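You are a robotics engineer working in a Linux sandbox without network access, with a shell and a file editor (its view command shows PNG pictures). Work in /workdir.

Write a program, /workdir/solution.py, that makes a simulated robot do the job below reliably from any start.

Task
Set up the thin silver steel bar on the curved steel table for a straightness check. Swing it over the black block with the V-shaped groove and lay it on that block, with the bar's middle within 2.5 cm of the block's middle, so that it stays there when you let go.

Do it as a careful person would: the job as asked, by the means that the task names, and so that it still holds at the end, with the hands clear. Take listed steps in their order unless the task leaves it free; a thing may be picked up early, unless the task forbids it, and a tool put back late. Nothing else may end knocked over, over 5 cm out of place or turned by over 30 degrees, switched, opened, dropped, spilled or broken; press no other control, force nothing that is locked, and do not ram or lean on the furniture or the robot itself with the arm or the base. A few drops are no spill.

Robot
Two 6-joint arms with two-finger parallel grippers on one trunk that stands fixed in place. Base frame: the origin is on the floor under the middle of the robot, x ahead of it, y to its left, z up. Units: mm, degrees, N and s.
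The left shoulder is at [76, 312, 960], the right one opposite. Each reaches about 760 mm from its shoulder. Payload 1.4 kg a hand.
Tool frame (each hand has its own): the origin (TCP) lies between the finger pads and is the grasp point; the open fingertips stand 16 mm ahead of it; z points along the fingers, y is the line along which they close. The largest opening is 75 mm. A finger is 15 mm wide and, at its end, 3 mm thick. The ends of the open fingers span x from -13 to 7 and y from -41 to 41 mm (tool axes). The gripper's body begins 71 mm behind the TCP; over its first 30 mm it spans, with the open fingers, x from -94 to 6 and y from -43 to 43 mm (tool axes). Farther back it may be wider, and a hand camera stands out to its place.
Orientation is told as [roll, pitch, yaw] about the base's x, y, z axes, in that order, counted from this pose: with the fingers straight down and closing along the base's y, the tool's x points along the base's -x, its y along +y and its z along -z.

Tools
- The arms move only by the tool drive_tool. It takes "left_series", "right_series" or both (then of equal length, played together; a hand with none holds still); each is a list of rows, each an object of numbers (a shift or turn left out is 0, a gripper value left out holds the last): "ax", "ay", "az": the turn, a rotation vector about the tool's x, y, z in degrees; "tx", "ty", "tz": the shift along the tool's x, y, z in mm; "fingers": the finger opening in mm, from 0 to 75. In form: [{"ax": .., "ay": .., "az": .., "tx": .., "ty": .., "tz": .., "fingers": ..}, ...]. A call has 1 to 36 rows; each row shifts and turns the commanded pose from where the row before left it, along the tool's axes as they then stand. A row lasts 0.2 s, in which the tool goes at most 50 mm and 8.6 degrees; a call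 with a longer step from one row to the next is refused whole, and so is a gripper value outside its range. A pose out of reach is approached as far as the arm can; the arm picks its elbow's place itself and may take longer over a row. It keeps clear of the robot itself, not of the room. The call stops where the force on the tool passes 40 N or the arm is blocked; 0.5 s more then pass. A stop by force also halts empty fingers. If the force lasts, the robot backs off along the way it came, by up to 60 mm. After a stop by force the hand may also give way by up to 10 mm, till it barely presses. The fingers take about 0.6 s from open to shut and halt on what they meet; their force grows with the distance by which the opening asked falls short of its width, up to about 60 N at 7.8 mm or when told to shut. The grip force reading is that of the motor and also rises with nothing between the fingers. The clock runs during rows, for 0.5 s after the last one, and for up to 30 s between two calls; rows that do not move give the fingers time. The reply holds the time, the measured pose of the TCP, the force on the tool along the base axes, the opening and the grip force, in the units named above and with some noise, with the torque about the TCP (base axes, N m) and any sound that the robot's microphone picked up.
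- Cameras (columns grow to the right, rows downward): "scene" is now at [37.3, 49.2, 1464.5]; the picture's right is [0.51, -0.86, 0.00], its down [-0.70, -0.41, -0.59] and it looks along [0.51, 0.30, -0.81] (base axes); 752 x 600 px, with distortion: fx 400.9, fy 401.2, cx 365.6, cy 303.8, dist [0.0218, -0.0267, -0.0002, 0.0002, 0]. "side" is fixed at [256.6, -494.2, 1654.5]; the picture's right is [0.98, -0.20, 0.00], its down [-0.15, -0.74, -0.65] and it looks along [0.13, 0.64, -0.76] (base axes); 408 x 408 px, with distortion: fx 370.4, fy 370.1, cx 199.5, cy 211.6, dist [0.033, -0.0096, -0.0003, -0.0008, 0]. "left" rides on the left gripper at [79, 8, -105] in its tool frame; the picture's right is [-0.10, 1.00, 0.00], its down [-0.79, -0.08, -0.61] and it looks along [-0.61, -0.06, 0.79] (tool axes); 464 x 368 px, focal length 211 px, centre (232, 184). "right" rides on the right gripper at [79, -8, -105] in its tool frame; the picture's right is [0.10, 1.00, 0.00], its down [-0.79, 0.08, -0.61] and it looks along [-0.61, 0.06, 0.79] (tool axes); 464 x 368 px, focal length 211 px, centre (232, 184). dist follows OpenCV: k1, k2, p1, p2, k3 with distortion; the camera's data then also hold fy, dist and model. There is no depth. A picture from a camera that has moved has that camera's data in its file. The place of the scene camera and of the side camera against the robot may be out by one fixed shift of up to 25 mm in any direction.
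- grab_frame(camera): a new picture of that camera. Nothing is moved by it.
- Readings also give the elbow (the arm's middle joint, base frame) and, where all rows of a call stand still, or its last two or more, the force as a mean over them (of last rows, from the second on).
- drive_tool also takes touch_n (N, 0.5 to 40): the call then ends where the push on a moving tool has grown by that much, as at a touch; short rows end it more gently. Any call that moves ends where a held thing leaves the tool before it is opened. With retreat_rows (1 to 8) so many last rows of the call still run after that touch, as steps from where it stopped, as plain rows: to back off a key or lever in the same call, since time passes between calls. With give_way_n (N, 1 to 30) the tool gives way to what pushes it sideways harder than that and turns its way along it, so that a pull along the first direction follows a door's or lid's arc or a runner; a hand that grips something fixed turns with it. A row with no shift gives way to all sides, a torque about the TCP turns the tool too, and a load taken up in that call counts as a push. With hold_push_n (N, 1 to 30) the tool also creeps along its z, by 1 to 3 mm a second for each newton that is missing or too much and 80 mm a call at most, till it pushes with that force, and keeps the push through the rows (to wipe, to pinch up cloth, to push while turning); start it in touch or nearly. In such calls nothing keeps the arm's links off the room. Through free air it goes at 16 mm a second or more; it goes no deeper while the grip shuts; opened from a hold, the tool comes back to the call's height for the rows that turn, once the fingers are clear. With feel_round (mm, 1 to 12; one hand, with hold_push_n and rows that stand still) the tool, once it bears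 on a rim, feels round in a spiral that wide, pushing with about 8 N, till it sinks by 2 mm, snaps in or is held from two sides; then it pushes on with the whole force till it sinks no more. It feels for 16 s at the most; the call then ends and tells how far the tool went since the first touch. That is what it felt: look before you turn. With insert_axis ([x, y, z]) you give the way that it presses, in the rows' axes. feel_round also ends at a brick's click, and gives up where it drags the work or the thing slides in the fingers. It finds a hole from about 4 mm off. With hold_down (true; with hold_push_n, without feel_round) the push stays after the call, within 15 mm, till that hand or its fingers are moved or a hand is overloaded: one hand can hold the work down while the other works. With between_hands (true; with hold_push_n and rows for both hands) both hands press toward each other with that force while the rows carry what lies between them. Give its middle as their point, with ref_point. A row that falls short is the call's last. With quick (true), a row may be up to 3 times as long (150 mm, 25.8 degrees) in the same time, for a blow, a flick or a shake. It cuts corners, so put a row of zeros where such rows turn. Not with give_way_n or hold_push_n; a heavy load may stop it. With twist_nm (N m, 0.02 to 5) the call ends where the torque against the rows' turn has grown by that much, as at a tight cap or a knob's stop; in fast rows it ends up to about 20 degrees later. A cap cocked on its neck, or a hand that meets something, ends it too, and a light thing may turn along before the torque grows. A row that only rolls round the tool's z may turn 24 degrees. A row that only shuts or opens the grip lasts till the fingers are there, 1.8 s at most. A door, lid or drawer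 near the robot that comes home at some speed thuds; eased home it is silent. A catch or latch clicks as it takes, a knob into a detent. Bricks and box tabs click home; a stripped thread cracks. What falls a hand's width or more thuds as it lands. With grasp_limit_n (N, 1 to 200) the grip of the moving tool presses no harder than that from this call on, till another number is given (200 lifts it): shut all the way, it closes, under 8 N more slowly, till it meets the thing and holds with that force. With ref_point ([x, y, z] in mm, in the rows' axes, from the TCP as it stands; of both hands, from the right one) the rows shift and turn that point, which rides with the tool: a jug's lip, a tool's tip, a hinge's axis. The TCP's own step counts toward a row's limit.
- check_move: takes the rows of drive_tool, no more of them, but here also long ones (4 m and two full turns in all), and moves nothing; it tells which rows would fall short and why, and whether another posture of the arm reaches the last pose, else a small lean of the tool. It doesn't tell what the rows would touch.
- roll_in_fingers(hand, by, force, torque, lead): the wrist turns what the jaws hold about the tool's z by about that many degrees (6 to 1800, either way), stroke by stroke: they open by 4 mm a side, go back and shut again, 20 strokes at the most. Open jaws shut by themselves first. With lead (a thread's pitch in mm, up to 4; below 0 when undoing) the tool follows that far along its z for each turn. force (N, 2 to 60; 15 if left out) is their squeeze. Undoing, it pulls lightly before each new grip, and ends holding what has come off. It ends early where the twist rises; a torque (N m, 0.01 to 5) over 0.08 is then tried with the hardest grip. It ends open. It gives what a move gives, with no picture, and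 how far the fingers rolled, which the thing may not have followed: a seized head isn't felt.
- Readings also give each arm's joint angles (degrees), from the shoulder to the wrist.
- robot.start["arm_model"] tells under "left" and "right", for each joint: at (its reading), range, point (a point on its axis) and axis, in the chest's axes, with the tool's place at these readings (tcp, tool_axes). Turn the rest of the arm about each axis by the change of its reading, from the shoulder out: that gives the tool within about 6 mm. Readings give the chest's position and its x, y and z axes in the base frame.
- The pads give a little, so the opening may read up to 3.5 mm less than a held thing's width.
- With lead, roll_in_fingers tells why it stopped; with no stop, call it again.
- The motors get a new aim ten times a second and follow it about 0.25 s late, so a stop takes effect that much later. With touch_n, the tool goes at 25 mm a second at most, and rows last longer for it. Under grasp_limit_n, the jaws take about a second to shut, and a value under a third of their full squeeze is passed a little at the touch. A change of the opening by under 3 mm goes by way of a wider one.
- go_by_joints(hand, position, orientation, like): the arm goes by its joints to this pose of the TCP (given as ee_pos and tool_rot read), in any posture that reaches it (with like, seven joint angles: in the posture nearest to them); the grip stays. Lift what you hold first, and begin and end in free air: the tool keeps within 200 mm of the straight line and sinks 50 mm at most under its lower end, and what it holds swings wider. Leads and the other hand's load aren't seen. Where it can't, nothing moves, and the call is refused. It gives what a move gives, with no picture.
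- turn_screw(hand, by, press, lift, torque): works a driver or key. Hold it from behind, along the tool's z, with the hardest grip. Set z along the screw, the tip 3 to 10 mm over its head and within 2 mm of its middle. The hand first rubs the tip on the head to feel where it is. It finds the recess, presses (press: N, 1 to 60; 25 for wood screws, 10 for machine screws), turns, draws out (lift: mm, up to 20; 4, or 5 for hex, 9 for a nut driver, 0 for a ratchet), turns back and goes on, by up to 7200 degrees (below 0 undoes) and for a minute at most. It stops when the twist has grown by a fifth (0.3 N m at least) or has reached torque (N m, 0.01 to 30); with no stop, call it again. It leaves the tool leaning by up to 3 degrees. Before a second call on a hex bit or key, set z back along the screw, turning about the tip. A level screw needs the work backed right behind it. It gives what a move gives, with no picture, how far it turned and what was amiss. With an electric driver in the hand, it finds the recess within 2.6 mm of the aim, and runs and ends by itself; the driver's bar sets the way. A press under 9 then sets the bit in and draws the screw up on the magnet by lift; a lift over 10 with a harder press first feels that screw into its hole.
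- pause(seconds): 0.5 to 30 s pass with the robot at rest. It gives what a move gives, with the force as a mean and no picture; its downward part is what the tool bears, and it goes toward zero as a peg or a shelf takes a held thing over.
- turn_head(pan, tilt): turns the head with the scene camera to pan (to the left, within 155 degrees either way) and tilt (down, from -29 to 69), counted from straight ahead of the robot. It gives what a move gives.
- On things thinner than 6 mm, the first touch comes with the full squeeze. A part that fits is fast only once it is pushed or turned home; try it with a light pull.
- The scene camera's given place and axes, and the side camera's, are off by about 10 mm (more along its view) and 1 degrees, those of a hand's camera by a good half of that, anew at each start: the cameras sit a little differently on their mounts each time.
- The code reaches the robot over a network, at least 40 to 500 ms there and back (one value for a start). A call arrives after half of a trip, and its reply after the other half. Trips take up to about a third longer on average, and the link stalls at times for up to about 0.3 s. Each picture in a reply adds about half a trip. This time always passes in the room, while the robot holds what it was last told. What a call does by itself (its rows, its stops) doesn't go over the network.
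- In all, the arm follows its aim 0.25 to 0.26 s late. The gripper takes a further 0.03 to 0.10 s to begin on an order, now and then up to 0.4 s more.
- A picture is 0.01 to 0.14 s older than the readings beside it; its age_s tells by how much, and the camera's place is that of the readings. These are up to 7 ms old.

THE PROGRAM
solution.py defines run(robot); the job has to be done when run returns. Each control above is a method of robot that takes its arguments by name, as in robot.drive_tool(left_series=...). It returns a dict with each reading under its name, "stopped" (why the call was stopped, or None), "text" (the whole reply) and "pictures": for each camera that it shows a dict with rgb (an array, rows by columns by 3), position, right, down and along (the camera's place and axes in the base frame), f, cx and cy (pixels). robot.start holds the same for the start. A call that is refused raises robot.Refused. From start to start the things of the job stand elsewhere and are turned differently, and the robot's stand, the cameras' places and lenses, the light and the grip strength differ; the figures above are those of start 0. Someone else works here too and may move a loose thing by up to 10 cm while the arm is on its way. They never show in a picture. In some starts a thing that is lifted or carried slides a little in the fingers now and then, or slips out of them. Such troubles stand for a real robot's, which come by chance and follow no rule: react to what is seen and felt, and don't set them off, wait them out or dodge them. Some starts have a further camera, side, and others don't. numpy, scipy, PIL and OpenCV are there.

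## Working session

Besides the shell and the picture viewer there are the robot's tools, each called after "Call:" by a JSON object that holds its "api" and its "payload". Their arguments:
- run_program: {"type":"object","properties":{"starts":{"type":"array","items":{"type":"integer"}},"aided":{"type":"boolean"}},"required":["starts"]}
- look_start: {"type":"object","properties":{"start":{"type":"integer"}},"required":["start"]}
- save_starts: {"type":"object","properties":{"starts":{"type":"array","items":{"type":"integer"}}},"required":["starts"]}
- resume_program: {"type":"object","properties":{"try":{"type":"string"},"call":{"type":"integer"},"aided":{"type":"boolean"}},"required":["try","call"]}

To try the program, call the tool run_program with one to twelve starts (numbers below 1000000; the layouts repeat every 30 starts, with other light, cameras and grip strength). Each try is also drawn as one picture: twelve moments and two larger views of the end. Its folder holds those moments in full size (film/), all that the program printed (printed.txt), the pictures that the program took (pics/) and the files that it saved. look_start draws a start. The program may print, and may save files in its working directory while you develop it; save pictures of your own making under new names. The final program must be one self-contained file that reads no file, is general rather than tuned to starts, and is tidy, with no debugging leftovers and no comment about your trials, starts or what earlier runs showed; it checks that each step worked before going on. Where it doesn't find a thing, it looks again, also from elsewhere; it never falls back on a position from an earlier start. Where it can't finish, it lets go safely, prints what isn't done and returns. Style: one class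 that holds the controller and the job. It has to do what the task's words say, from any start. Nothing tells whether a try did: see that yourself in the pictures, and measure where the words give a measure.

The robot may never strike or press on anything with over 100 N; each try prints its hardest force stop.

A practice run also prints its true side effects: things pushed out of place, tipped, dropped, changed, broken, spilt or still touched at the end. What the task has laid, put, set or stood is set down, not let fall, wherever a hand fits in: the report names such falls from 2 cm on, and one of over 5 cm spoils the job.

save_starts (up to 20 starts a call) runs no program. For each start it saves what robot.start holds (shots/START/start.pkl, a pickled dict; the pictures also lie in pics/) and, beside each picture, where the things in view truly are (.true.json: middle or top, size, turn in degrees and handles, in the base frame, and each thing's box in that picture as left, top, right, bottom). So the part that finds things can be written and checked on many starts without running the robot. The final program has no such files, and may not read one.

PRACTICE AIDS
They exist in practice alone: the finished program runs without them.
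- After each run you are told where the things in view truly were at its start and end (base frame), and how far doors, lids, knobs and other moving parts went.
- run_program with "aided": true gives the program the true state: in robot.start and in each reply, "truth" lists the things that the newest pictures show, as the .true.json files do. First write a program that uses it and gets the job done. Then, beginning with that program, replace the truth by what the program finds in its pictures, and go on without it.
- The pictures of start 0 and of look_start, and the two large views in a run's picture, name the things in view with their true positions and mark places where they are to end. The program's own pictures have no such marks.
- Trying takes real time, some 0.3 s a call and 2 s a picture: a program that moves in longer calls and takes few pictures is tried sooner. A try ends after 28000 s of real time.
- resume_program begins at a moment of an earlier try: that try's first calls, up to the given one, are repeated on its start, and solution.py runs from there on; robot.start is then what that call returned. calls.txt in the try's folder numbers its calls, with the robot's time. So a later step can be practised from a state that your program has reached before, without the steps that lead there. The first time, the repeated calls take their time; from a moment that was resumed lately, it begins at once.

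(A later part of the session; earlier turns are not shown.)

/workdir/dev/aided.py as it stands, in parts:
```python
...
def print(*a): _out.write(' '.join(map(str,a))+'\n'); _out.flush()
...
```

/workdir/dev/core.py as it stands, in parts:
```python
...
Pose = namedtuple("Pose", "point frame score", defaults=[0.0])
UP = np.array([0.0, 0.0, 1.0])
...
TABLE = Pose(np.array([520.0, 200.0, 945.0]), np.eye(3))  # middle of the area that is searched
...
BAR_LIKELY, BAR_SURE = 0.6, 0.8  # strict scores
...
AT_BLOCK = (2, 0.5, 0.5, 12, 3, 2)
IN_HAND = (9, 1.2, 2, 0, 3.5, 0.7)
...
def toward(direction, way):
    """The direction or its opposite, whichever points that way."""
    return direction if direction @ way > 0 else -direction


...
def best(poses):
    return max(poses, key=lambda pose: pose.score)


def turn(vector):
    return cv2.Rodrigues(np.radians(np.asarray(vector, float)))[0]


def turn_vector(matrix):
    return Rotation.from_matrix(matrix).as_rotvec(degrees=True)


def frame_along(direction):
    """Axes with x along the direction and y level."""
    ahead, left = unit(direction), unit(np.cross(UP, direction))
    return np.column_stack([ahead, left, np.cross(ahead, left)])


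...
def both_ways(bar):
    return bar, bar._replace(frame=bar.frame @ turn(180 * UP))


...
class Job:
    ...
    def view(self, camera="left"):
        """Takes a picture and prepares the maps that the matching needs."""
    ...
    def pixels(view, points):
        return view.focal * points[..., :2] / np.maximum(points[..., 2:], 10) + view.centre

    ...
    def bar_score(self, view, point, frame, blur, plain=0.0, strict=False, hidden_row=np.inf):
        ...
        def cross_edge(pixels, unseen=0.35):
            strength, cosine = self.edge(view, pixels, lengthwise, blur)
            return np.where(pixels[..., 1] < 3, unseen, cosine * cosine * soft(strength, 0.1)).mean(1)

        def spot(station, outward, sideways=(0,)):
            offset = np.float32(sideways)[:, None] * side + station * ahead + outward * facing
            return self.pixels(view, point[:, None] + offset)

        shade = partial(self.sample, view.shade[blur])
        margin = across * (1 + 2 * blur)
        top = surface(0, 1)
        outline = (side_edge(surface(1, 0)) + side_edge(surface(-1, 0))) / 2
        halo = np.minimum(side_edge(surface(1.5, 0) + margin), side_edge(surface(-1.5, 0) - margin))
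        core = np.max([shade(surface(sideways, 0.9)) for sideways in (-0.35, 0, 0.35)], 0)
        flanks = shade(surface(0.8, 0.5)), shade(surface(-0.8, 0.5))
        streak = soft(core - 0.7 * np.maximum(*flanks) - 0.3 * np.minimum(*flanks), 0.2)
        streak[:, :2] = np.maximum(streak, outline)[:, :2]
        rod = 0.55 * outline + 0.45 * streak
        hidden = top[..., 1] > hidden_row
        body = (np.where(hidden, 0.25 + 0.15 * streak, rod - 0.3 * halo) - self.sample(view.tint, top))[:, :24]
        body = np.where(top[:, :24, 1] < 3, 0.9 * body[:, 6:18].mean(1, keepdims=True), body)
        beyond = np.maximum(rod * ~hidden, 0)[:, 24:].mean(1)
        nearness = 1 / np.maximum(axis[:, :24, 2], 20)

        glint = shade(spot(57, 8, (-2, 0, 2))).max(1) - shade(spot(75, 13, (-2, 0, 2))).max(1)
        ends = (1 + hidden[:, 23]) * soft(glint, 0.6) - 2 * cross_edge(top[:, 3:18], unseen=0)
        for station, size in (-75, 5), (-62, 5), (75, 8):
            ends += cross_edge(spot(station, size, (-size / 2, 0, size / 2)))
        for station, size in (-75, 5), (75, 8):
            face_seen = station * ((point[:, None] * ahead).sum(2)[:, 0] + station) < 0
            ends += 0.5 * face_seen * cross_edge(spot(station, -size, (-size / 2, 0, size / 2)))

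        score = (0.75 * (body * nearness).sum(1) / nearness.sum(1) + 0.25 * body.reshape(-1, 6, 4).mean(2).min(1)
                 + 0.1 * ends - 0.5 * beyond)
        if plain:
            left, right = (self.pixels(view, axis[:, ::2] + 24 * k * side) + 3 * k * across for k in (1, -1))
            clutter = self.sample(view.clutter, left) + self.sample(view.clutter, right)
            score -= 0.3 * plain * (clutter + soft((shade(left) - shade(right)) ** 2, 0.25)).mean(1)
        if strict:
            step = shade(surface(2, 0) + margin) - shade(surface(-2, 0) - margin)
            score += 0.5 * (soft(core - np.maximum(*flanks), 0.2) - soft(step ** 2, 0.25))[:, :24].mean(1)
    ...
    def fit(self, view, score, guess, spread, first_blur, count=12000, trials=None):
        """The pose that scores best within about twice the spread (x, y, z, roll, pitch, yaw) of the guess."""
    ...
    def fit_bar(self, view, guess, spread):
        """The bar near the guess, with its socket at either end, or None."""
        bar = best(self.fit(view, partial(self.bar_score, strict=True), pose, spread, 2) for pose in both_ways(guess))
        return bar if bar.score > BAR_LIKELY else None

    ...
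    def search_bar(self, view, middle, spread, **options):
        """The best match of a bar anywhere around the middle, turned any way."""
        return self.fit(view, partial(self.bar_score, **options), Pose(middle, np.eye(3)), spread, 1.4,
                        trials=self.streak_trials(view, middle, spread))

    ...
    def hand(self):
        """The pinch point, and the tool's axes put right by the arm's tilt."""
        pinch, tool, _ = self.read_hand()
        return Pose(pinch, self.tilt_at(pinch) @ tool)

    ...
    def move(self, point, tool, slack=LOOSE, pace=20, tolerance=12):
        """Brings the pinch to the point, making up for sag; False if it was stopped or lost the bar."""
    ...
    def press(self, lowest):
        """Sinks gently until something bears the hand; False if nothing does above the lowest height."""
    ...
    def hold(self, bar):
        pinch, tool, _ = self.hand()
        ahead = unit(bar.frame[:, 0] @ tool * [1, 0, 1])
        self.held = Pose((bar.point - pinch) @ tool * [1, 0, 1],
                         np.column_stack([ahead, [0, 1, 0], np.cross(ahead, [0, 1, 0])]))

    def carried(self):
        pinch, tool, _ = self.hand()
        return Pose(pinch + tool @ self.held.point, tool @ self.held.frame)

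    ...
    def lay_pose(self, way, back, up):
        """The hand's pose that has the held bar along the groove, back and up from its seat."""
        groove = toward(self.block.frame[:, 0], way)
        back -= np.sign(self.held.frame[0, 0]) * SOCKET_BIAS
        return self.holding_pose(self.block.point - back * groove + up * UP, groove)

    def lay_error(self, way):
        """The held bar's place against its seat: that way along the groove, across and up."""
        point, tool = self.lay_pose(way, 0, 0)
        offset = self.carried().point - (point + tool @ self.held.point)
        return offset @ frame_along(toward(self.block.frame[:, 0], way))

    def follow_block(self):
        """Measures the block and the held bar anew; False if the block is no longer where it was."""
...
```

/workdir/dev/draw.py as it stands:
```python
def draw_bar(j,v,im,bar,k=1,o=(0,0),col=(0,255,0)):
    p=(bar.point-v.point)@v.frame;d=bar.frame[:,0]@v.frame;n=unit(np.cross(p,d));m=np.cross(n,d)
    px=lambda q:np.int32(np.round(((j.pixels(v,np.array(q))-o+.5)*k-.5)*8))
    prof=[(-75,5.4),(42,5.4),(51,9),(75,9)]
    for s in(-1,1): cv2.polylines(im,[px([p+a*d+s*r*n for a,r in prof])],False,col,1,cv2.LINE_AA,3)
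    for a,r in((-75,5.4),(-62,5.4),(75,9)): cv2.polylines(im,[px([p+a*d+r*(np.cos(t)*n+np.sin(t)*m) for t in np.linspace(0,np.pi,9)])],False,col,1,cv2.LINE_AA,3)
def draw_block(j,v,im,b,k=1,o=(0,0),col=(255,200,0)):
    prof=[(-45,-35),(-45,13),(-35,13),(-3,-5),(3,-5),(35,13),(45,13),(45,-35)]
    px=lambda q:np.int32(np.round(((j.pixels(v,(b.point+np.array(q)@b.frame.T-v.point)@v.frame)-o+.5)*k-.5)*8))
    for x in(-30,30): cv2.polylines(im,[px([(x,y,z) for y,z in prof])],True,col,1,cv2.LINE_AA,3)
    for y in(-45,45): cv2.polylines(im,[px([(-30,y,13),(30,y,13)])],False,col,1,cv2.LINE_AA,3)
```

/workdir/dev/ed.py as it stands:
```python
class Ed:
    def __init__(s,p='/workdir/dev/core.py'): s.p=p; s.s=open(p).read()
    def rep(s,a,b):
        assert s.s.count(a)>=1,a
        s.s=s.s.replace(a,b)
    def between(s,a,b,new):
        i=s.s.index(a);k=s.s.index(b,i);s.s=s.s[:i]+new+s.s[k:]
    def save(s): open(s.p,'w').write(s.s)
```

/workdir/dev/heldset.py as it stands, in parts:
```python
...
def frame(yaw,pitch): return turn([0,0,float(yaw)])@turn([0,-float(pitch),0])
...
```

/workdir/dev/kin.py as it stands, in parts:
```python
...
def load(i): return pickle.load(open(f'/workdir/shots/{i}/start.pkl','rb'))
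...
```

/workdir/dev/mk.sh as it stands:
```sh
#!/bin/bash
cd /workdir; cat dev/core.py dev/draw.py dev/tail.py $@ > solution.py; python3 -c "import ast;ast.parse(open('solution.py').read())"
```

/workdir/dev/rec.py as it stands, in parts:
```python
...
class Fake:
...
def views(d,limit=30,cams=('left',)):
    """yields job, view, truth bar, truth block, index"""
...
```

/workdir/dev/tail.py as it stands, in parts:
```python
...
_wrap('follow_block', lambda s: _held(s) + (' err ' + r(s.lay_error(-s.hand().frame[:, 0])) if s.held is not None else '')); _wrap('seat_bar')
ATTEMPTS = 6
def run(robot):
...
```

```bash
cd /workdir/dev; cp core.py core_v011.py; python3 - <<'E'
from ed import Ed
e=Ed()
e.between("        for station, size in (-75, 5), (-62, 5), (75, 8):","        score = (0.75",'''        for station, size in (-75, 5), (-62, 5), (75, 8):
            ends += end_edge(station, size, 1)
        for station, size in (-75, 5), (75, 8):  # an end face is plain, down to its lower rim
            face_seen = station * ((point[:, None] * ahead).sum(2)[:, 0] + station) < 0
            ends += face_seen * (1.5 * end_edge(station, size, -0.85) - end_edge(station, size, 0))

''')
e.rep('''        shade = partial(self.sample, view.shade[blur])
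''','''        def end_edge(station, size, outward):
            return cross_edge(spot(station, outward * size, (-size / 2, 0, size / 2)))

        shade = partial(self.sample, view.shade[blur])
''')
e.save()
E
cat > t19.py <<'E'
from rec import *
import re,core_v011
cv2.setNumThreads(1)
old=core_v011.Job.bar_score;new=Job.bar_score
ds=sorted(glob.glob('/workdir/runs/011*'))[int(sys.argv[1])::2]
for d in ds:
    tr=open(d+'/trace.txt').read()
    F={int(m[1]):m for m in re.finditer(r'VIEW (\d+) left[^\n]*\n\s+fit bar \(14, 9[^)]*\) (\S+) \[(.*?)\] yaw (\S+)',tr)}
    Ld={int(m[1]):m for m in re.finditer(r'VIEW (\d+) left[^\n]*\n\s+fit block \(15[^)]*\) (\S+) \[(.*?)\] yaw (\S+) pitch \S+ [^\n]*\n\s+(fit bar \(25|< find_block)',tr)}
    Sr={int(m[1]):m for m in re.finditer(r'VIEW (\d+) left[^\n]*\n\s+fit bar \(100, 100[^)]*\) (\S+) \[(.*?)\] yaw (\S+) pitch \S+ moved \[(.*?)\]',tr)}
    cnt=0
    for j,v,b,k,n in views(d,limit=60,cams=('left','scene')):
        if n==1: j.arm_tilt=np.array(re.search(r'tilt \[(.*?)\]',tr).group(1).split(),float)
        out=[]
        for f in old,new:
            Job.bar_score=f
            if n==0: q=j.search_bar(v,TABLE.point+8*UP,(140,240,15,0,0,400),plain=1);kind='scene'
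            elif n in F and n<12 or n in Ld:
                m=(F if n in F else Ld)[n];kind='follow' if n in F else 'laid' if 'bar' in m[5] else 'empty'
                g=Pose(np.array(m[3].split(),float),turn([0,0,float(m[4])]))
                q=best(j.fit(v,partial(j.bar_score,strict=True),p,(14,9,8,0,3,4) if n in F else (25,1.5,2,0,1.5,1),2) for p in both_ways(g))
            elif n in Sr and n<10:
                m=Sr[n];kind='search';q=j.search_bar(v,np.array(m[3].split(),float)-np.array(m[5].split(),float),(100,100,10,0,3,400),plain=.5,strict=True)
            else: break
            o=(q.point-b.point)@b.frame
            out.append('%.2f [%3.0f %3.0f %3.0f] y %4.0f'%(q.score,*o,turn_vector(q.frame@b.frame.T)[2]))
        if out: print(d[-7:],'%2d'%n,kind.ljust(6),' | '.join(out),flush=True)
E
export OMP_NUM_THREADS=1 OPENBLAS_NUM_THREADS=1; (python3 t19.py 0 > /tmp/a.txt 2>&1 & python3 t19.py 1 > /tmp/b.txt 2>&1; wait); cat /tmp/a.txt /tmp/b.txt | sort -s -k3,3
```

```text
start64  1 empty  0.05 [ 96 -82  28] y   55 | 0.04 [ 96 -82  28] y   55
start71  1 empty  0.25 [ 40 -198   9] y   11 | 0.33 [ 39 -198   9] y   11
start74  1 empty  0.05 [170 -193  59] y   26 | 0.09 [169 -193  58] y -153
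start77  1 empty  0.04 [139 -272  32] y -114 | 0.07 [140 -270  31] y -114
start79  1 empty  0.23 [106 -114  32] y -158 | 0.24 [111 -109  31] y   22
start68  1 empty  0.26 [152 -34  22] y  124 | 0.26 [152 -34  22] y  124
start76  1 empty  0.29 [143 -244  18] y  117 | 0.29 [143 -244  18] y  117
start78  1 empty  0.08 [178 -102  27] y   33 | 0.11 [179 -102  26] y   33
start91  1 empty  0.18 [116   2  10] y -162 | 0.18 [116   2   9] y -162
start64  3 follow 0.98 [  8  -1   2] y   -1 | 0.97 [ 10  -1   0] y   -1
start64  4 follow 1.02 [ 15  -3  -3] y   -1 | 1.01 [ 15  -3  -3] y   -1
start64  5 follow 1.07 [ 16  -3  -3] y   -2 | 1.08 [ 15  -4   2] y   -1
start71  3 follow 1.04 [ 15  -5 -18] y   -1 | 1.01 [ 18  -5 -20] y   -2
start71  4 follow 1.03 [ 13  -5 -11] y   -2 | 1.03 [ 19  -5 -12] y   -1
start71  5 follow 1.02 [ 14  -2 -11] y   -1 | 1.04 [  5  -2  -4] y   -1
start74  3 follow 1.11 [ -3  10  19] y   -1 | 1.12 [  5  10  13] y   -1
start74  4 follow 1.07 [ -0   8  15] y   -1 | 1.06 [ -1   8  16] y   -1
start74  5 follow 1.07 [  1   7  15] y   -1 | 1.09 [ -0   7  15] y   -1
start74  8 follow 1.21 [  1   9  11] y   -2 | 1.22 [  4   9  12] y   -2
start74  9 follow 1.11 [ -3   8  17] y   -2 | 1.11 [ -4   8  17] y   -2
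start74 10 follow 1.13 [  0   8  14] y   -1 | 1.15 [  8   9  12] y   -0
start77  3 follow 0.96 [  0   8   3] y    2 | 0.95 [  1   8   1] y    2
start77  4 follow 0.95 [  6   5  -2] y    1 | 0.95 [ 11   5  -2] y    1
start77  5 follow 1.02 [ 11   4  -6] y    1 | 1.01 [ 11   4  -6] y    1
start77  8 follow 0.93 [ -0  10   5] y    0 | 0.97 [  3  10   7] y   -0
start77  9 follow 0.94 [ 11   7  -3] y   -1 | 0.95 [ 17   7  -6] y   -1
start77 10 follow 0.99 [  1   6   6] y   -0 | 1.00 [ -3   7   9] y   -0
start79  3 follow 1.09 [  5   6  -2] y    0 | 1.10 [ 11   6  -3] y    0
start79  4 follow 0.95 [-49   6  22] y   -0 | 0.95 [-50   6  23] y   -0
start79  6 follow 1.16 [ -1   2   8] y   -0 | 1.17 [ -0   3   7] y   -0
start79  7 follow 1.13 [ 10   1  -3] y   -0 | 1.14 [ 12   1  -2] y   -1
start79  8 follow 1.13 [  9  -0  -2] y   -1 | 1.12 [  3   0   3] y   -1
start68  3 follow 0.98 [  8   4  -9] y    3 | 0.96 [ 14   4 -12] y    3
start68  4 follow 0.97 [ 10   2  -8] y    3 | 0.96 [ 17   2 -13] y    3
start68  5 follow 1.00 [ 12   2  -9] y    3 | 1.00 [ 17   2  -9] y    3
start73  3 follow 1.06 [  4  11   5] y   -1 | 1.07 [  4  11   5] y   -1
start73  4 follow 1.12 [  9   4   1] y   -3 | 1.12 [  8   4   1] y   -3
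start73  5 follow 1.10 [  4   6   6] y   -0 | 1.13 [  2   7   8] y   -0
start73  8 follow 0.96 [  7  12   7] y   -4 | 0.99 [ 11  12   5] y   -3
start73  9 follow 0.97 [ 10   7  10] y   -6 | 1.00 [  8   7   9] y   -6
start73 10 follow 1.05 [  4   6  10] y   -3 | 1.07 [  0   7  13] y   -4
start76  3 follow 1.06 [  3   8   3] y   -0 | 1.03 [  3   8   3] y   -0
start76  4 follow 1.01 [ 12   5  -3] y   -0 | 1.03 [  8   5   6] y   -0
start76  5 follow 1.03 [ 10   4  -3] y   -0 | 1.04 [ 10   4   1] y    0
start78  3 follow 0.97 [ -3   2   4] y    1 | 0.97 [ -4   2   4] y    1
start78  4 follow 0.98 [  5   0  -3] y    1 | 1.01 [ 12   0  -1] y  180
start78  5 follow 1.01 [  2   0   0] y    1 | 1.02 [  1   1   1] y    1
start91  3 follow 1.20 [ -1   3 -14] y    1 | 1.21 [  4   3 -12] y    1
start91  4 follow 1.23 [ -1   1 -13] y    0 | 1.23 [ -6   1 -10] y    0
start91  5 follow 1.20 [  0   2 -12] y    1 | 1.18 [  5   1 -15] y    1
start64 28 laid   0.95 [ -1 -16   2] y   -0 | 0.95 [ -1 -16   1] y   -0
start71 17 laid   1.12 [  4   1 -15] y   -1 | 1.10 [  6   1 -16] y   -1
start79 25 laid   1.16 [  7  -4   1] y    0 | 1.22 [  6  -4   1] y    0
start68 22 laid   0.91 [  4  -8  -0] y    3 | 0.91 [  4  -8  -0] y    3
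start76 17 laid   0.96 [  5  12   1] y   -2 | 0.96 [  5  11   1] y   -2
start78 22 laid   0.97 [  7  -5  -2] y   -0 | 0.94 [  6  -4  -2] y   -0
start91 19 laid   0.01 [-955  71 958] y  180 | 0.01 [-955  71 958] y  180
start91 20 laid   0.07 [-915  72 955] y   -0 | 0.07 [-914  72 955] y   -0
start64  0 scene  0.66 [ -9   5  -7] y    1 | 0.71 [ -9   4  -6] y    1
start71  0 scene  0.72 [  2  22   3] y    1 | 0.72 [  4  24   1] y    1
start74  0 scene  0.76 [ 26  -0   7] y    1 | 0.76 [ 28   3   4] y    2
start77  0 scene  0.79 [ 13  -0  13] y    0 | 0.79 [ 13  -0  13] y    0
start79  0 scene  0.92 [ -5  -3  10] y    4 | 0.92 [ -5  -3   9] y    4
start68  0 scene  0.86 [-13  -6   3] y    1 | 0.86 [-12  -5   2] y    1
start73  0 scene  0.80 [ -6  10  20] y   -0 | 0.80 [ -3  13  16] y    0
start76  0 scene  0.93 [ -8 -23  13] y    2 | 0.93 [ -8 -22  12] y    2
start78  0 scene  0.59 [ 24  26  10] y    2 | 0.59 [ 24  25  10] y    2
start91  0 scene  0.69 [ -9   6  17] y    0 | 0.70 [-18  -3  30] y    1
start64  2 search 1.04 [  1  -4   6] y   -1 | 1.07 [  6  -3  -0] y   -2
start64  7 search 0.82 [  7 -11 -16] y   -3 | 0.82 [ 14 -13 -19] y   -2
start64  8 search 0.87 [  9  13 -28] y    5 | 0.86 [ 10  13 -29] y    4
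start64  9 search 0.83 [ 44 -43 -10] y  -21 | 0.83 [ 36 -32  -3] y  -22
start71  2 search 1.12 [ 10   2 -19] y   -3 | 1.15 [  7  -0 -16] y   -2
start71  7 search 0.88 [  1  -5 -16] y    0 | 0.92 [  0  -3 -14] y   -1
start71  8 search 1.04 [  3   6 -14] y   -2 | 1.04 [ 14   8 -22] y   -2
start71  9 search 0.94 [  3 -22 -23] y   -5 | 0.95 [  2 -21 -22] y   -4
start74  2 search 1.11 [  6   6  17] y   -2 | 1.13 [  5   6  18] y   -1
start74  7 search 1.08 [  8   8  11] y   -3 | 1.08 [  9   6  14] y   -1
start77  2 search 0.92 [  3  10   3] y    1 | 0.94 [  3  10   3] y    0
start77  7 search 0.98 [  3  10   7] y   -1 | 1.00 [  3  10   7] y   -1
start79  2 search 1.04 [  5  10  -1] y   -0 | 1.08 [ -2   1  10] y    1
start79  5 search 1.10 [  8   6  -0] y   -0 | 1.16 [  1   0   7] y    1
start68  2 search 0.95 [  1  12  -5] y    1 | 0.98 [ -1   9  -2] y    1
start68  7 search 0.40 [-16  33 -37] y   27 | 0.40 [-16  33 -36] y   27
start68  8 search 0.68 [-49  39 -36] y   22 | 0.72 [-49  40 -36] y   22
start68  9 search 0.80 [ 30  13  -8] y   13 | 0.80 [ 28  11  -5] y   14
start73  2 search 0.98 [  5  13   8] y   -2 | 1.01 [  5  12   9] y   -2
start73  7 search 1.09 [  5  13  13] y   -3 | 1.11 [  6  14  11] y   -3
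start76  2 search 1.08 [  8  14   1] y   -3 | 1.08 [  9  15  -0] y   -2
start76  7 search 0.41 [ 63 -31   1] y  178 | 0.41 [ 63 -31   1] y  178
start76  8 search 0.29 [112 103   3] y   90 | 0.27 [112 101   5] y   90
start76  9 search 1.06 [  2   9   3] y   -1 | 1.10 [  3   9   2] y   -2
start78  2 search 1.05 [  3   3  -2] y    1 | 1.09 [  3   3  -2] y    0
start78  7 search 0.77 [ 21 -14 -14] y    2 | 0.75 [ 30 -20 -22] y    5
start78  8 search 0.74 [ 31   8 -20] y   -5 | 0.79 [ 29   5 -14] y   -4
start78  9 search 0.85 [ 16 -33 -18] y    4 | 0.85 [ 15 -31 -17] y    5
start91  2 search 0.95 [ -3   6 -12] y    2 | 0.95 [ -2   5 -13] y   -0
start91  7 search 0.78 [  3   3 -10] y    1 | 0.77 [  3   4  -9] y   -0
start91  8 search 0.86 [ 12   3 -24] y    1 | 0.87 [ 15   3 -22] y    1
start91  9 search 1.00 [  1 -14 -25] y   -0 | 1.00 [  1 -14 -24] y    0
```

```bash
cd /workdir/dev; cat > t20.py <<'E'
import re,glob,numpy as np
M=[]
for d in sorted(glob.glob('/workdir/runs/01[01]*')+glob.glob('/workdir/runs/00[89]*')):
    tr=open(d+'/trace.txt').read()
    for m in re.finditer(r'VIEW (\d+) left[^\n]*T bar \[.*?\] (\S+)[^\n]*\n\s+fit bar \(14, 9[^)]*\) (\S+) \[(.*?)\] yaw (\S+)[^\n]*\n\s+fit bar \(14, 9[^)]*\) (\S+) \[(.*?)\] yaw (\S+)',tr):
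        T=float(m[2]);a,b=float(m[3]),float(m[6]);ya=float(m[5])
        if max(a,b)<.6: continue
        right=np.cos(np.radians(ya-T))>0
        M.append(((a-b) if right else (b-a),d[-11:],m[1]))
M.sort();print(len(M),[('%.2f'%x,d,n) for x,d,n in M[:25]]);print(np.percentile([x[0] for x in M],[10,50,90]).round(2))
E
python3 t20.py
cat > t21.py <<'E'
from rec import *
from kin import load
cv2.setNumThreads(1)
S=pickle.load(open('/tmp/held.pkl','rb'));j=Job(Fake(load(0)))
for s in S[int(sys.argv[1])::2]:
    j.arm_tilt=s['tilt'];j.camera_shift=s['shift']+1e-6;j.reading=s['views'][0]['reading'];j.hold(s['prior']);o=[]
    for v in s['views'][:3]:
        j.reading=v['reading'];j.robot.pic=v['pic'];view=j.view()
        pinch,tool,_=j.hand();tips=j.pixels(view,(pinch+tool@[5,0,8]-view.point)@view.frame)
        q=[j.fit(view,partial(j.bar_score,hidden_row=tips[1]-3),g,IN_HAND,2) for g in both_ways(j.carried())]
        q.sort(key=lambda p:-p.frame[:,0]@v['tbar'].frame[:,0]);j.hold(best(q));o.append('%.2f/%.2f'%(q[0].score,q[1].score)+('*' if q[1].score>q[0].score-.05 else ' '))
    print(s['d'],*o,flush=True)
E
export OMP_NUM_THREADS=1 OPENBLAS_NUM_THREADS=1; (python3 t21.py 0 > /tmp/a.txt 2>&1 & python3 t21.py 1 > /tmp/b.txt 2>&1; wait); cat /tmp/a.txt /tmp/b.txt | sort
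```

```text
339 [('-0.13', '010_start76', '105'), ('-0.07', '010_start76', '16'), ('-0.04', '008_start43', '4'), ('-0.03', '009_start68', '12'), ('-0.03', '010_start76', '104'), ('-0.03', '010_start64', '8'), ('-0.02', '009_start68', '19'), ('-0.02', '009_start68', '38'), ('-0.01', '009_start68', '26'), ('-0.01', '010_start73', '51'), ('0.00', '009_start64', '11'), ('0.00', '009_start68', '11'), ('0.00', '010_start76', '74'), ('0.01', '009_start64', '15'), ('0.01', '009_start68', '18'), ('0.01', '009_start68', '39'), ('0.01', '009_start71', '14'), ('0.01', '010_start73', '13'), ('0.01', '010_start76', '114'), ('0.02', '009_start68', '13'), ('0.02', '009_start68', '21'), ('0.02', '009_start68', '25'), ('0.02', '009_start68', '27'), ('0.02', '009_start68', '31'), ('0.02', '010_start73', '17')]
[0.04 0.15 0.23]
007_start32 0.79/0.59  0.86/0.63  0.87/0.62 
007_start33 0.80/0.64  0.74/0.54  0.70/0.57 
007_start34 0.81/0.66  0.87/0.68  0.89/0.68 
007_start35 0.78/0.64  0.80/0.62  0.82/0.58 
007_start36 0.76/0.63  0.82/0.68  0.83/0.66 
007_start37 0.50/0.48* 0.47/0.33  0.64/0.65*
007_start37 0.58/0.69* 0.68/0.75* 0.65/0.68*
007_start37 0.65/0.60* 0.82/0.72  0.81/0.70 
007_start37 0.68/0.81* 0.71/0.79* 0.75/0.86*
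007_start37 0.69/0.73* 0.69/0.74* 0.71/0.77*
007_start38 0.89/0.71  0.87/0.66  0.87/0.60 
007_start39 0.70/0.51  0.64/0.50  0.68/0.52 
007_start39 0.75/0.62  0.65/0.51  0.66/0.48 
007_start39 0.86/0.64  0.70/0.54  0.71/0.53 
007_start39 0.89/0.69  0.69/0.52  0.67/0.51 
007_start40 0.84/0.67  0.94/0.69  0.92/0.68 
007_start41 0.77/0.64  0.83/0.64  0.86/0.64 
007_start42 0.74/0.64  0.81/0.66  0.81/0.68 
007_start43 0.71/0.65  0.75/0.67  0.75/0.69 
008_start37 0.87/0.68  0.92/0.65  0.86/0.66 
008_start39 0.83/0.68  0.63/0.47  0.69/0.50 
008_start43 0.77/0.63  0.76/0.56  0.77/0.56 
008_start44 0.78/0.62  0.68/0.53  0.80/0.69 
008_start45 0.82/0.67  0.74/0.57  0.83/0.53 
008_start46 0.73/0.61  0.72/0.55  0.84/0.59 
008_start47 0.78/0.63  0.92/0.63  0.90/0.65 
008_start48 0.74/0.62  0.89/0.63  0.85/0.63 
008_start49 0.77/0.65  0.77/0.59  0.86/0.64 
008_start60 0.82/0.68  0.84/0.67  0.82/0.65 
008_start61 0.73/0.59  0.85/0.58  0.86/0.60 
008_start62 0.87/0.66  0.84/0.58  0.89/0.68 
009_start63 0.72/0.55  0.70/0.54  0.80/0.57 
009_start64 0.48/0.28  0.57/0.46  0.63/0.50 
009_start64 0.57/0.50  0.49/0.46* 0.56/0.58*
009_start65 0.54/0.58* 0.59/0.59* 0.60/0.56*
009_start66 0.67/0.49  0.80/0.56  0.90/0.68 
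009_start67 0.67/0.52  0.80/0.57  0.78/0.53 
009_start69 0.66/0.50  0.66/0.49  0.66/0.50 
009_start70 0.69/0.58  0.85/0.58  0.85/0.62 
009_start71 0.77/0.70  0.70/0.66* 0.71/0.65 
009_start72 0.68/0.60  0.76/0.55  0.95/0.71 
010_start64 0.76/0.76* 0.63/0.55  0.73/0.66 
010_start73 0.42/0.48* 0.48/0.55* 0.55/0.62*
010_start73 0.59/0.50  0.60/0.46  0.64/0.49 
010_start75 0.66/0.50  0.79/0.55  0.78/0.64 
010_start77 0.52/0.56* 0.55/0.51* 0.57/0.51 
010_start77 0.52/0.58* 0.52/0.52* 0.53/0.54*
010_start77 0.54/0.58* 0.51/0.54* 0.55/0.58*
010_start77 0.56/0.51* 0.63/0.46  0.67/0.53 
010_start77 0.57/0.57* 0.64/0.62* 0.59/0.57*
010_start77 0.59/0.52  0.77/0.60  0.81/0.60 
010_start79 0.79/0.68  0.81/0.67  0.84/0.69 
010_start90 0.89/0.65  0.92/0.71  0.88/0.65 
011_start64 0.85/0.68  0.77/0.53  0.77/0.60 
011_start68 0.60/0.62* 0.54/0.60* 0.60/0.63*
011_start71 0.66/0.57  0.87/0.68  0.92/0.70 
011_start76 0.63/0.53  0.86/0.61  0.87/0.60 
011_start77 0.76/0.65  0.90/0.66  0.80/0.63 
011_start78 0.78/0.64  0.90/0.62  0.89/0.63 
011_start79 0.84/0.69  0.80/0.65  0.80/0.62 
011_start91 0.65/0.50  0.75/0.51  0.73/0.56 
```

```bash
cd /workdir/dev; cat > picks.py <<'E'
import sys,glob,pickle,re,numpy as np
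from scipy.spatial.transform import Rotation as R
for pat in sys.argv[1:]:
  for d in sorted(glob.glob('/workdir/runs/'+pat+'_*'),key=lambda x:int(x.split('start')[1])):
    try: st,calls=pickle.load(open(d+'/calls.pkl','rb'))
    except Exception as e: continue
    out=[]
    for i,(n,kw,r) in enumerate(calls):
        if n=='drive_tool' and kw['left_series']==[{'fingers':0}] and 6<r['left_finger_gap']<14:
            tool=R.from_euler('xyz',r['left_tool_rot'],degrees=True).as_matrix()@np.diag([-1,1,-1])
            res='ok';k=0
            for n2,kw2,r2 in calls[i+1:]:
                if n2!='drive_tool': continue
                k+=1
                if any('fingers' in x for x in kw2['left_series']): break
                if r2['left_finger_gap']<4:
                    res='SLIP@%d dz%.0f'%(k,r2['left_ee_pos'][2]-r['left_ee_pos'][2]);break
            b=[t for t in r.get('truth') or [] if t['name']=='extension bar']
            out.append('%s(g%.1f f%.0f roll%.0f z%.0f)'%(res,r['left_finger_gap'],r['left_finger_force'],np.degrees(np.arcsin(tool[2,1])),b[0]['centre'][2] if b else 0))
    print(d.split('/')[-1],*out)
E
python3 picks.py 007 008 009 010 011 | cut -c1-330; grep -n "STOP\|< pick\|< press\|plan_grasp (" ../runs/011_start74/trace.txt | cut -c1-200
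```

```text
007_start32 ok(g9.9 f58 roll2 z954)
007_start33 ok(g9.9 f56 roll2 z954)
007_start34 ok(g10.0 f59 roll3 z954)
007_start35 SLIP@1 dz69(g9.6 f59 roll-2 z954) SLIP@1 dz71(g9.9 f59 roll-2 z954) ok(g10.1 f59 roll-2 z952)
007_start36 ok(g10.1 f53 roll8 z954)
007_start37 SLIP@2 dz80(g10.1 f55 roll2 z954) ok(g10.2 f55 roll2 z952) ok(g9.3 f55 roll-20 z982) ok(g10.2 f55 roll19 z976) ok(g8.4 f56 roll19 z977) ok(g10.1 f55 roll22 z981)
007_start38 ok(g10.2 f52 roll-3 z954)
007_start39 ok(g9.8 f54 roll0 z954) SLIP@1 dz78(g10.0 f54 roll1 z955) ok(g9.9 f54 roll2 z953) ok(g9.7 f54 roll1 z952) ok(g10.2 f54 roll0 z953)
007_start40 ok(g9.9 f51 roll-1 z955)
007_start41 ok(g9.9 f58 roll10 z954)
007_start42 ok(g10.0 f50 roll0 z955)
007_start43 SLIP@1 dz69(g10.3 f61 roll2 z955) ok(g10.1 f60 roll2 z955)
008_start37 ok(g9.8 f55 roll2 z954)
008_start39 SLIP@1 dz76(g10.0 f54 roll0 z954) ok(g10.2 f54 roll-0 z954)
008_start43 ok(g9.9 f60 roll4 z955)
008_start44 ok(g9.8 f60 roll7 z954)
008_start45 ok(g9.9 f54 roll1 z954)
008_start46 SLIP@2 dz84(g10.1 f53 roll0 z954) ok(g9.9 f53 roll0 z954)
008_start47 ok(g10.0 f58 roll1 z955)
008_start48 SLIP@2 dz79(g10.1 f52 roll2 z954) ok(g10.1 f52 roll2 z952)
008_start49 ok(g10.3 f59 roll2 z954)
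008_start60 ok(g9.9 f60 roll2 z954)
008_start61 ok(g10.2 f50 roll-2 z954)
008_start62 ok(g9.8 f58 roll2 z954)
009_start63 ok(g9.8 f56 roll1 z954) ok(g10.1 f56 roll8 z953)
009_start64 ok(g10.2 f59 roll3 z952) ok(g9.7 f59 roll-1 z974) ok(g9.8 f59 roll-22 z976)
009_start65 ok(g9.6 f59 roll8 z954) ok(g10.1 f59 roll-2 z970)
009_start66 ok(g10.2 f53 roll3 z953) ok(g10.1 f53 roll3 z973)
009_start67 ok(g10.2 f54 roll1 z954) ok(g9.8 f55 roll21 z984)
009_start68 ok(g10.0 f52 roll-2 z951)
009_start69 ok(g10.2 f54 roll-1 z955) ok(g10.6 f54 roll-12 z973)
009_start70 ok(g10.0 f51 roll1 z954) ok(g10.1 f51 roll1 z970)
009_start71 ok(g9.9 f58 roll3 z954) ok(g10.0 f58 roll-0 z980)
009_start72 ok(g10.0 f49 roll1 z954) SLIP@1 dz76(g9.6 f50 roll1 z970) ok(g10.1 f50 roll2 z970)
010_start64 ok(g10.1 f59 roll3 z954) ok(g10.3 f59 roll-2 z982)
010_start73 SLIP@1 dz77(g9.9 f60 roll4 z954) ok(g9.8 f61 roll2 z952) ok(g10.0 f60 roll-2 z970) SLIP@1 dz84(g10.1 f59 roll-1 z971) ok(g10.4 f60 roll-9 z969)
010_start75 ok(g10.3 f54 roll5 z954) ok(g9.9 f54 roll4 z952)
010_start77 ok(g9.9 f58 roll1 z954) ok(g9.9 f58 roll-2 z972) ok(g10.0 f58 roll-2 z971) ok(g9.6 f58 roll-2 z972) ok(g9.7 f58 roll-2 z972) ok(g10.0 f58 roll-2 z969) ok(g9.9 f58 roll-2 z970)
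010_start78 ok(g10.0 f52 roll2 z954)
010_start79 ok(g10.1 f59 roll2 z954) ok(g10.2 f59 roll0 z952)
010_start90 ok(g10.2 f59 roll2 z954) ok(g9.9 f60 roll2 z954)
011_start64 ok(g9.8 f60 roll3 z954) ok(g10.3 f59 roll2 z973) ok(g10.2 f59 roll3 z954)
011_start68 ok(g10.1 f52 roll-2 z954) ok(g10.4 f52 roll-14 z976) ok(g10.0 f53 roll-2 z952)
011_start71 ok(g9.8 f58 roll4 z954) ok(g10.1 f58 roll3 z954)
011_start73 SLIP@1 dz76(g9.9 f60 roll3 z954) ok(g9.7 f60 roll2 z953) SLIP@2 dz73(g10.2 f60 roll-10 z972) SLIP@2 dz90(g10.0 f60 roll-1 z951)
011_start74 SLIP@1 dz85(g10.0 f60 roll7 z954) SLIP@1 dz75(g9.9 f60 roll7 z954) SLIP@1 dz67(g10.0 f60 roll6 z954) SLIP@1 dz79(g9.8 f60 roll6 z954) ok(g9.9 f60 roll7 z951) ok(g10.0 f61 roll3 z972)
011_start76 ok(g9.9 f53 roll0 z955) ok(g10.0 f53 roll15 z954)
011_start77 SLIP@1 dz72(g10.1 f58 roll2 z954) ok(g10.0 f58 roll2 z953) ok(g10.1 f58 roll-2 z971) ok(g10.1 f58 roll2 z952)
011_start78 ok(g10.2 f52 roll2 z954) ok(g10.0 f52 roll-0 z982) ok(g9.9 f52 roll2 z952)
011_start79 ok(g9.9 f59 roll2 z954) ok(g10.3 f58 roll1 z983) ok(g9.7 f59 roll2 z955)
011_start91 ok(g10.0 f49 roll-1 z954) ok(g10.1 f50 roll2 z954)
19:  < plan_grasp (array([ 1., -1.,  0.]), 25, np.float64(-6.4833441788794), 42) 
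38:      < press True [559 394 972][5 1 7]
42:      !! STOP drive_tool stopped in row 9 (left hand): the held thing left the tool; the commanded pose is now the measured one
44:  < pick False 
52:  < plan_grasp (array([ 1., -0.,  0.]), 25, np.float64(-6.4833441788794), 42) 
71:      < press True [542 416 972][2 1 6]
75:      !! STOP drive_tool stopped in row 8 (left hand): the held thing left the tool; the commanded pose is now the measured one
77:  < pick False 
85:  < plan_grasp (array([ 1., -0.,  0.]), 25, np.float64(-6.4833441788794), 42) 
104:      < press True [535 419 972][3 1 6]
108:      !! STOP drive_tool stopped in row 8 (left hand): the held thing left the tool; the commanded pose is now the measured one
110:  < pick False 
119:  < plan_grasp (array([ 1., -0., -0.]), 25, np.float64(-6.4833441788794), 42) 
138:      < press True [531 423 971][4 2 6]
142:      !! STOP drive_tool stopped in row 10 (left hand): the held thing left the tool; the commanded pose is now the measured one
144:  < pick False 
152:  < plan_grasp (array([ 1., -0.,  0.]), 25, np.float64(-6.4833441788794), 42) 
171:      < press True [538 445 972][3 2 6]
176:  < pick True held [3 0 1] pitch 24 gap 9.9
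203:  < plan_grasp (array([ 1., -0.,  0.]), 18, np.float64(-6.4833441788794), 42) 
225:      < press False [495 159 995][-0 -0 2]
230:  < pick True held [-1 0 1] pitch 17 gap 10.0
235:    < press True [567 397 973][-1 -1 2]
```

```bash
cd /workdir; for b in 008 011; do python3 dev/summ.py $b | sed 's/plan[^ ]* //g' | cut -c1-200; done
```

```text
008_start37 off -12 z983 | ('[-10 -3 4]', '[-1.0 0.7 0.0]') [-9 0 19] [-7 8 7] ('[-0 -0 5]', '29')
008_start39 off -7 z983 SLIP -pick | ('[-0 3 2]', '[2.4 3.0 0.0]') [-6 0 35] [-7 0 11] ('[2 0 -1]', '25')
008_start43 off -1 z983 -pick | ('[-8 0 1]', '[-0.1 3.2 0.0]') [0 -0 22] [1 -1 9] ('[-3 -0 5]', '24')
008_start44 off +6 z982 | ('[10 -2 1]', '[-1.0 8.2 0.0]') [0 -2 12] [4 -1 12] ('[6 -0 -3]', '29')
008_start45 off -10 z983 | ('[-1 3 -5]', '[0.1 1.0 0.0]') [-6 0 18] [-6 1 7] ('[4 0 2]', '29')
008_start46 off -5 z983 -pick -pick | ('[-5 -11 4]', '[3.8 1.2 0.0]') [-6 -2 31] [-6 0 9] ('[-4 0 3]', '27')
008_start47 off -4 z983 | ('[2 -2 5]', '[1.8 2.6 0.0]') [-1 0 17] [-2 -0 8] ('[14 -0 -5]', '25')
008_start48 off -1 z981 SLIP -seat_bar -lay | ('[-4 -1 -4]', '[-2.4 1.1 0.0]') [-6 -1 31] [0 -0 9] ('[-8 -0 5]', '22')
008_start49 off -7 z983 | ('[-5 0 7]', '[-0.7 2.8 0.0]') [-5 1 39] [-2 -0 5] ('[4 -0 5]', '22')
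008_start60 off -10 z983 | ('[-2 1 4]', '[-1.3 1.1 0.0]') [-6 -2 37] [-6 -2 8] ('[2 0 5]', '22')
008_start61 off +4 z983 | ('[-7 -0 1]', '[2.2 -3.1 0.0]') [-4 3 26] [7 -1 7] ('[-9 0 11]', '38')
008_start62 off -6 z983 | ('[-1 1 -4]', '[-1.8 0.5 0.0]') [-6 -0 33] [-1 -2 5] ('[6 -0 -0]', '32')
011_start64 off -6 z983 -lay -press -seat_bar | ('[3 -2 -4]', '[-2.4 2.9 0.0]') [-2 2 17] [-2 -1 12] ('[12 -0 -7]', '26')
011_start68 off -2 z981 -lay -press | ('[1 -2 10]', '[4.3 1.1 0.0]') [-4 1 26] [-2 3 6] ('[1 -0 4]', '-29')
011_start71 off +4 z983 -lay | ('[-9 -0 12]', '[0.0 -3.1 0.0]') [-0 -2 30] [4 -0 12] ('[-24 -0 13]', '24')
011_start73 off +14 z951 SLIP -pick -lay -press -pick -press -pick -press SLIP SLIP -seat_bar -lay | ('[-4 2 9]', '[0.2 1.8 0.0]') 
011_start74 off -76 z972 SLIP -pick SLIP -pick SLIP -pick SLIP -pick -lay -press | ('[-3 -4 9]', '[-1.9 8.5 0.0]') 
011_start76 off -5 z983 -lay | ('[-5 -3 13]', '[1.6 -2.4 0.0]') [-5 1 37] [-0 3 2] ('[-31 0 24]', '26')
011_start77 off -3 z980 SLIP -pick -lay -press | ('[-0 -3 2]', '[0.8 2.1 0.0]') [-4 -3 27] [-1 -5 10] ('[1 -0 3]', '23')
011_start78 off -0 z982 -lay | ('[15 3 -6]', '[-1.3 2.4 0.0]') [-3 -3 29] [-1 -3 11] ('[13 0 -4]', '24')
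011_start79 off +2 z983 -pick -lay -press | ('[-2 -1 5]', '[-0.9 2.1 0.0]') [-5 -0 35] [2 0 10] ('[1 0 2]', '23')
011_start91 off +911 z9 -lay -bar_is_laid -find_bar | ('[-4 3 9]', '[0.6 -1.6 0.0]') [-2 -4 23] [3 -2 5] ('[-2 -0 8]', '36')
```

```bash
cd /workdir/dev; python3 - <<'E'
from ed import Ed
e=Ed()
e.between("        for station, size in (-75, 5), (75, 8):  # an end","        score = (0.75",'''        for station, size in (-75, 5), (75, 8):
            face_seen = station * ((point[:, None] * ahead).sum(2)[:, 0] + station) < 0
            rim = end_edge(station, size, -0.9)
            ends += 0.5 * face_seen * rim
            if hidden_row < np.inf:  # from so near, the end face shows as a plain patch
                ends += face_seen * (rim - end_edge(station, size, 0))

''')
e.rep('''SOCKET_BIAS = 3.0  # the socket end is the heavy one, so it is laid a little nearer to the block
PRESS_DRIFT = 3.0  # a leaning hand creeps forward as it bears down
''','''SOCKET_BIAS = 8.0  # the socket end is the heavy one, so it is laid a little nearer to the block
SEAT_TOLERANCE = (7, 10, 15)  # of the held bar before it is let go: along the groove, across and up
''')
e.rep("ATTEMPTS = 10","ATTEMPTS = 15")
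e.rep('''        self.missed = []  # grasp points that gave no hold
''','''        self.missed = []  # grasp points that gave no hold
        self.drift = 3.0  # how far the leaning hand creeps forward as it bears down
''')
e.between("        for back, up in (25, 60), (PRESS_DRIFT","    def let_go",'''        for back, up in (25, 60), (self.drift, 28), (self.drift, 22), (self.drift, 22):
            if not self.move(*self.lay_pose(way, back, up), AT_BLOCK) or not self.follow_block():
                return False
            along, across, _ = self.lay_error(way)
            if up < 30 and abs(along + back) < 4 and abs(across) < 4:
                break
        if not self.press(self.hand().point[2] - 50) or not self.follow_block():
            return False
        error = self.lay_error(way)
        self.drift = np.clip(error[0] - along, -5, 12)
        return (np.abs(error) < SEAT_TOLERANCE).all()

''')
e.between("    def fit_bar(self","    def is_cut_off",'''    def fit_bar(self, view, guess, spread):
        """The bar near the guess, or None; it is taken to lie the other way round only if that is clearly so."""
        bar, turned = (self.fit(view, partial(self.bar_score, strict=True), pose, spread, 2)
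                       for pose in (guess, turned_round(guess)))
        if turned.score > bar.score + 0.06:
            bar = turned
        return bar if bar.score > BAR_LIKELY else None

''')
e.rep('''def both_ways(bar):
    return bar, bar._replace(frame=bar.frame @ turn(180 * UP))
''','''def turned_round(bar):
    return bar._replace(frame=bar.frame @ turn(180 * UP))
''')
e.rep("for guess in both_ways(bar))","for guess in (bar, turned_round(bar)))")
e.rep('''                bar = self.fit_bar(view, self.block, (25, 1.5, 2, 0, 1.5, 1))
''','''                seat = self.block._replace(frame=frame_along(toward(self.block.frame[:, 0], self.bar.frame[:, 0])))
                bar = self.fit_bar(view, seat, (25, 1.5, 2, 0, 1.5, 1))
''')
e.rep("        for _ in range(4):\n            if self.seat_bar","        for _ in range(5):\n            if self.seat_bar")
e.save()
E
cd ..; sed -i 's/^ATTEMPTS = 6/ATTEMPTS = 8/' dev/tail.py; python3 - <<'E'
s=open('/workdir/dev/heldvar.py').read()
E
export OMP_NUM_THREADS=1 OPENBLAS_NUM_THREADS=1; python3 dev/heldvar.py base; dev/mk.sh; awk 'length>120' dev/core.py
```

```text
base last mean 1.2 sd 2.6 all mean 1.5 sd 3.1 n>5: 13/135 007/42.17:+12 008/46.24:+6 009/64.33:+6 009/71.39:+7
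```

Call:
{"api": "run_program", "payload": {"starts": [91,92,93,94,95,96,97,98,99,100,101,102], "aided": true}}

```text
start 91: the program ran to its end; ended at 345 s after 90 calls; force stops 0; side effects: extension bar on the floor; extension bar was dropped, not set down; picture: runs/012_start91/film.png
truly, at the start (base frame, mm): extension bar middle [476.0, 171.0, 954.0], turned 150.0 degrees; vee block middle [621.0, 105.0, 969.0], turned -101.0 degrees; marker pen middle [530.0, -113.0, 954.0], turned -180.0 degrees
truly, at the end (base frame, mm): vee block middle [621.0, 105.0, 969.0], turned -101.0 degrees; marker pen middle [530.0, -113.0, 954.0], turned -180.0 degrees
The bar is not laid on the block: the bar was not found.

start 92: the program ran to its end; ended at 133 s after 45 calls; force stops 0; side effects: none; picture: runs/012_start92/film.png
truly, at the start (base frame, mm): extension bar middle [578.0, 291.0, 954.0], turned 150.0 degrees; vee block middle [598.0, 137.0, 969.0], turned 104.0 degrees; marker pen middle [480.0, 12.0, 954.0], turned -180.0 degrees
truly, at the end (base frame, mm): extension bar middle [593.0, 135.0, 983.0], turned -165.0 degrees; vee block middle [598.0, 137.0, 969.0], turned 104.0 degrees; marker pen middle [480.0, 12.0, 954.0], turned -180.0 degrees
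The bar lies on the block.

start 93: the program ran to its end; ended at 96 s after 34 calls; force stops 0; side effects: none; picture: runs/012_start93/film.png
truly, at the start (base frame, mm): extension bar middle [611.0, 315.0, 954.0], turned 150.0 degrees; vee block middle [470.0, 116.0, 969.0], turned -169.0 degrees; marker pen middle [530.0, -136.0, 954.0], turned -180.0 degrees
truly, at the end (base frame, mm): extension bar middle [469.0, 128.0, 983.0], turned 100.0 degrees; vee block middle [470.0, 116.0, 969.0], turned -169.0 degrees; marker pen middle [530.0, -136.0, 954.0], turned -180.0 degrees
The bar lies on the block.

start 94: the program ran to its end; ended at 142 s after 54 calls; force stops 0; side effects: none; picture: runs/012_start94/film.png
truly, at the start (base frame, mm): extension bar middle [528.0, 184.0, 954.0], turned 150.0 degrees; vee block middle [535.0, 66.0, 969.0], turned 116.0 degrees; marker pen middle [480.0, -155.0, 954.0], turned -180.0 degrees
truly, at the end (base frame, mm): extension bar middle [528.0, 62.0, 983.0], turned -153.0 degrees; vee block middle [536.0, 66.0, 969.0], turned 116.0 degrees; marker pen middle [480.0, -155.0, 954.0], turned -180.0 degrees
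The bar lies on the block.

start 95: the program ran to its end; ended at 102 s after 31 calls; force stops 0; side effects: none; picture: runs/012_start95/film.png
truly, at the start (base frame, mm): extension bar middle [606.0, 278.0, 954.0], turned 150.0 degrees; vee block middle [615.0, 99.0, 969.0], turned -105.0 degrees; marker pen middle [483.0, -20.0, 954.0], turned -180.0 degrees
truly, at the end (base frame, mm): extension bar middle [611.0, 100.0, 983.0], turned 165.0 degrees; vee block middle [615.0, 99.0, 969.0], turned -105.0 degrees; marker pen middle [483.0, -20.0, 954.0], turned -180.0 degrees
The bar lies on the block.

start 96: the program ran to its end; ended at 91 s after 32 calls; force stops 0; side effects: none; picture: runs/012_start96/film.png
truly, at the start (base frame, mm): extension bar middle [568.0, 215.0, 954.0], turned 150.0 degrees; vee block middle [530.0, 94.0, 969.0], turned -94.0 degrees; marker pen middle [480.0, -160.0, 954.0], turned -180.0 degrees
truly, at the end (base frame, mm): extension bar middle [522.0, 95.0, 983.0], turned 176.0 degrees; vee block middle [530.0, 94.0, 969.0], turned -94.0 degrees; marker pen middle [480.0, -160.0, 954.0], turned -180.0 degrees
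The bar lies on the block.

start 97: the program ran to its end; ended at 241 s after 81 calls; force stops 0; side effects: none; picture: runs/012_start97/film.png
truly, at the start (base frame, mm): extension bar middle [427.0, 201.0, 954.0], turned 150.0 degrees; vee block middle [584.0, 155.0, 969.0], turned 174.0 degrees; marker pen middle [480.0, -65.0, 954.0], turned -180.0 degrees
truly, at the end (base frame, mm): extension bar middle [587.0, 168.0, 980.0], turned 82.0 degrees; vee block middle [584.0, 155.0, 969.0], turned 174.0 degrees; marker pen middle [480.0, -65.0, 954.0], turned -180.0 degrees
The bar lies on the block.

start 98: the program ran to its end; ended at 94 s after 31 calls; force stops 0; side effects: none; picture: runs/012_start98/film.png
truly, at the start (base frame, mm): extension bar middle [418.0, 404.0, 954.0], turned 150.0 degrees; vee block middle [529.0, 270.0, 969.0], turned -177.0 degrees; marker pen middle [480.0, 138.0, 954.0], turned -180.0 degrees
truly, at the end (base frame, mm): extension bar middle [530.0, 277.0, 983.0], turned 93.0 degrees; vee block middle [529.0, 270.0, 969.0], turned -177.0 degrees; marker pen middle [480.0, 138.0, 954.0], turned -180.0 degrees
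The bar lies on the block.

start 99: the program ran to its end; ended at 104 s after 34 calls; force stops 0; side effects: none; picture: runs/012_start99/film.png
truly, at the start (base frame, mm): extension bar middle [543.0, 336.0, 954.0], turned 150.0 degrees; vee block middle [422.0, 221.0, 969.0], turned 159.0 degrees; marker pen middle [516.0, -20.0, 954.0], turned -180.0 degrees
truly, at the end (base frame, mm): extension bar middle [419.0, 210.0, 983.0], turned -111.0 degrees; vee block middle [422.0, 221.0, 969.0], turned 159.0 degrees; marker pen middle [516.0, -20.0, 954.0], turned -180.0 degrees
The bar lies on the block.

start 100: the program ran to its end; ended at 136 s after 49 calls; force stops 0; side effects: none; picture: runs/012_start100/film.png
truly, at the start (base frame, mm): extension bar middle [417.0, 355.0, 954.0], turned 150.0 degrees; vee block middle [414.0, 228.0, 969.0], turned -2.0 degrees; marker pen middle [480.0, 97.0, 954.0], turned -180.0 degrees
truly, at the end (base frame, mm): extension bar middle [415.0, 238.0, 983.0], turned 89.0 degrees; vee block middle [414.0, 228.0, 969.0], turned -2.0 degrees; marker pen middle [480.0, 97.0, 954.0], turned -180.0 degrees
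The bar lies on the block.

start 101: the program ran to its end; ended at 91 s after 32 calls; force stops 0; side effects: none; picture: runs/012_start101/film.png
truly, at the start (base frame, mm): extension bar middle [565.0, 362.0, 954.0], turned 150.0 degrees; vee block middle [481.0, 182.0, 969.0], turned 72.0 degrees; marker pen middle [480.0, -93.0, 954.0], turned -180.0 degrees
truly, at the end (base frame, mm): extension bar middle [474.0, 184.0, 983.0], turned 162.0 degrees; vee block middle [481.0, 182.0, 969.0], turned 72.0 degrees; marker pen middle [480.0, -93.0, 954.0], turned -180.0 degrees
The bar lies on the block.

start 102: the program ran to its end; ended at 89 s after 32 calls; force stops 0; side effects: none; picture: runs/012_start102/film.png
truly, at the start (base frame, mm): extension bar middle [548.0, 313.0, 954.0], turned 150.0 degrees; vee block middle [464.0, 195.0, 969.0], turned 72.0 degrees; marker pen middle [480.0, 33.0, 954.0], turned -180.0 degrees
truly, at the end (base frame, mm): extension bar middle [457.0, 198.0, 983.0], turned 163.0 degrees; vee block middle [464.0, 195.0, 969.0], turned 72.0 degrees; marker pen middle [480.0, 33.0, 954.0], turned -180.0 degrees
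The bar lies on the block.
```

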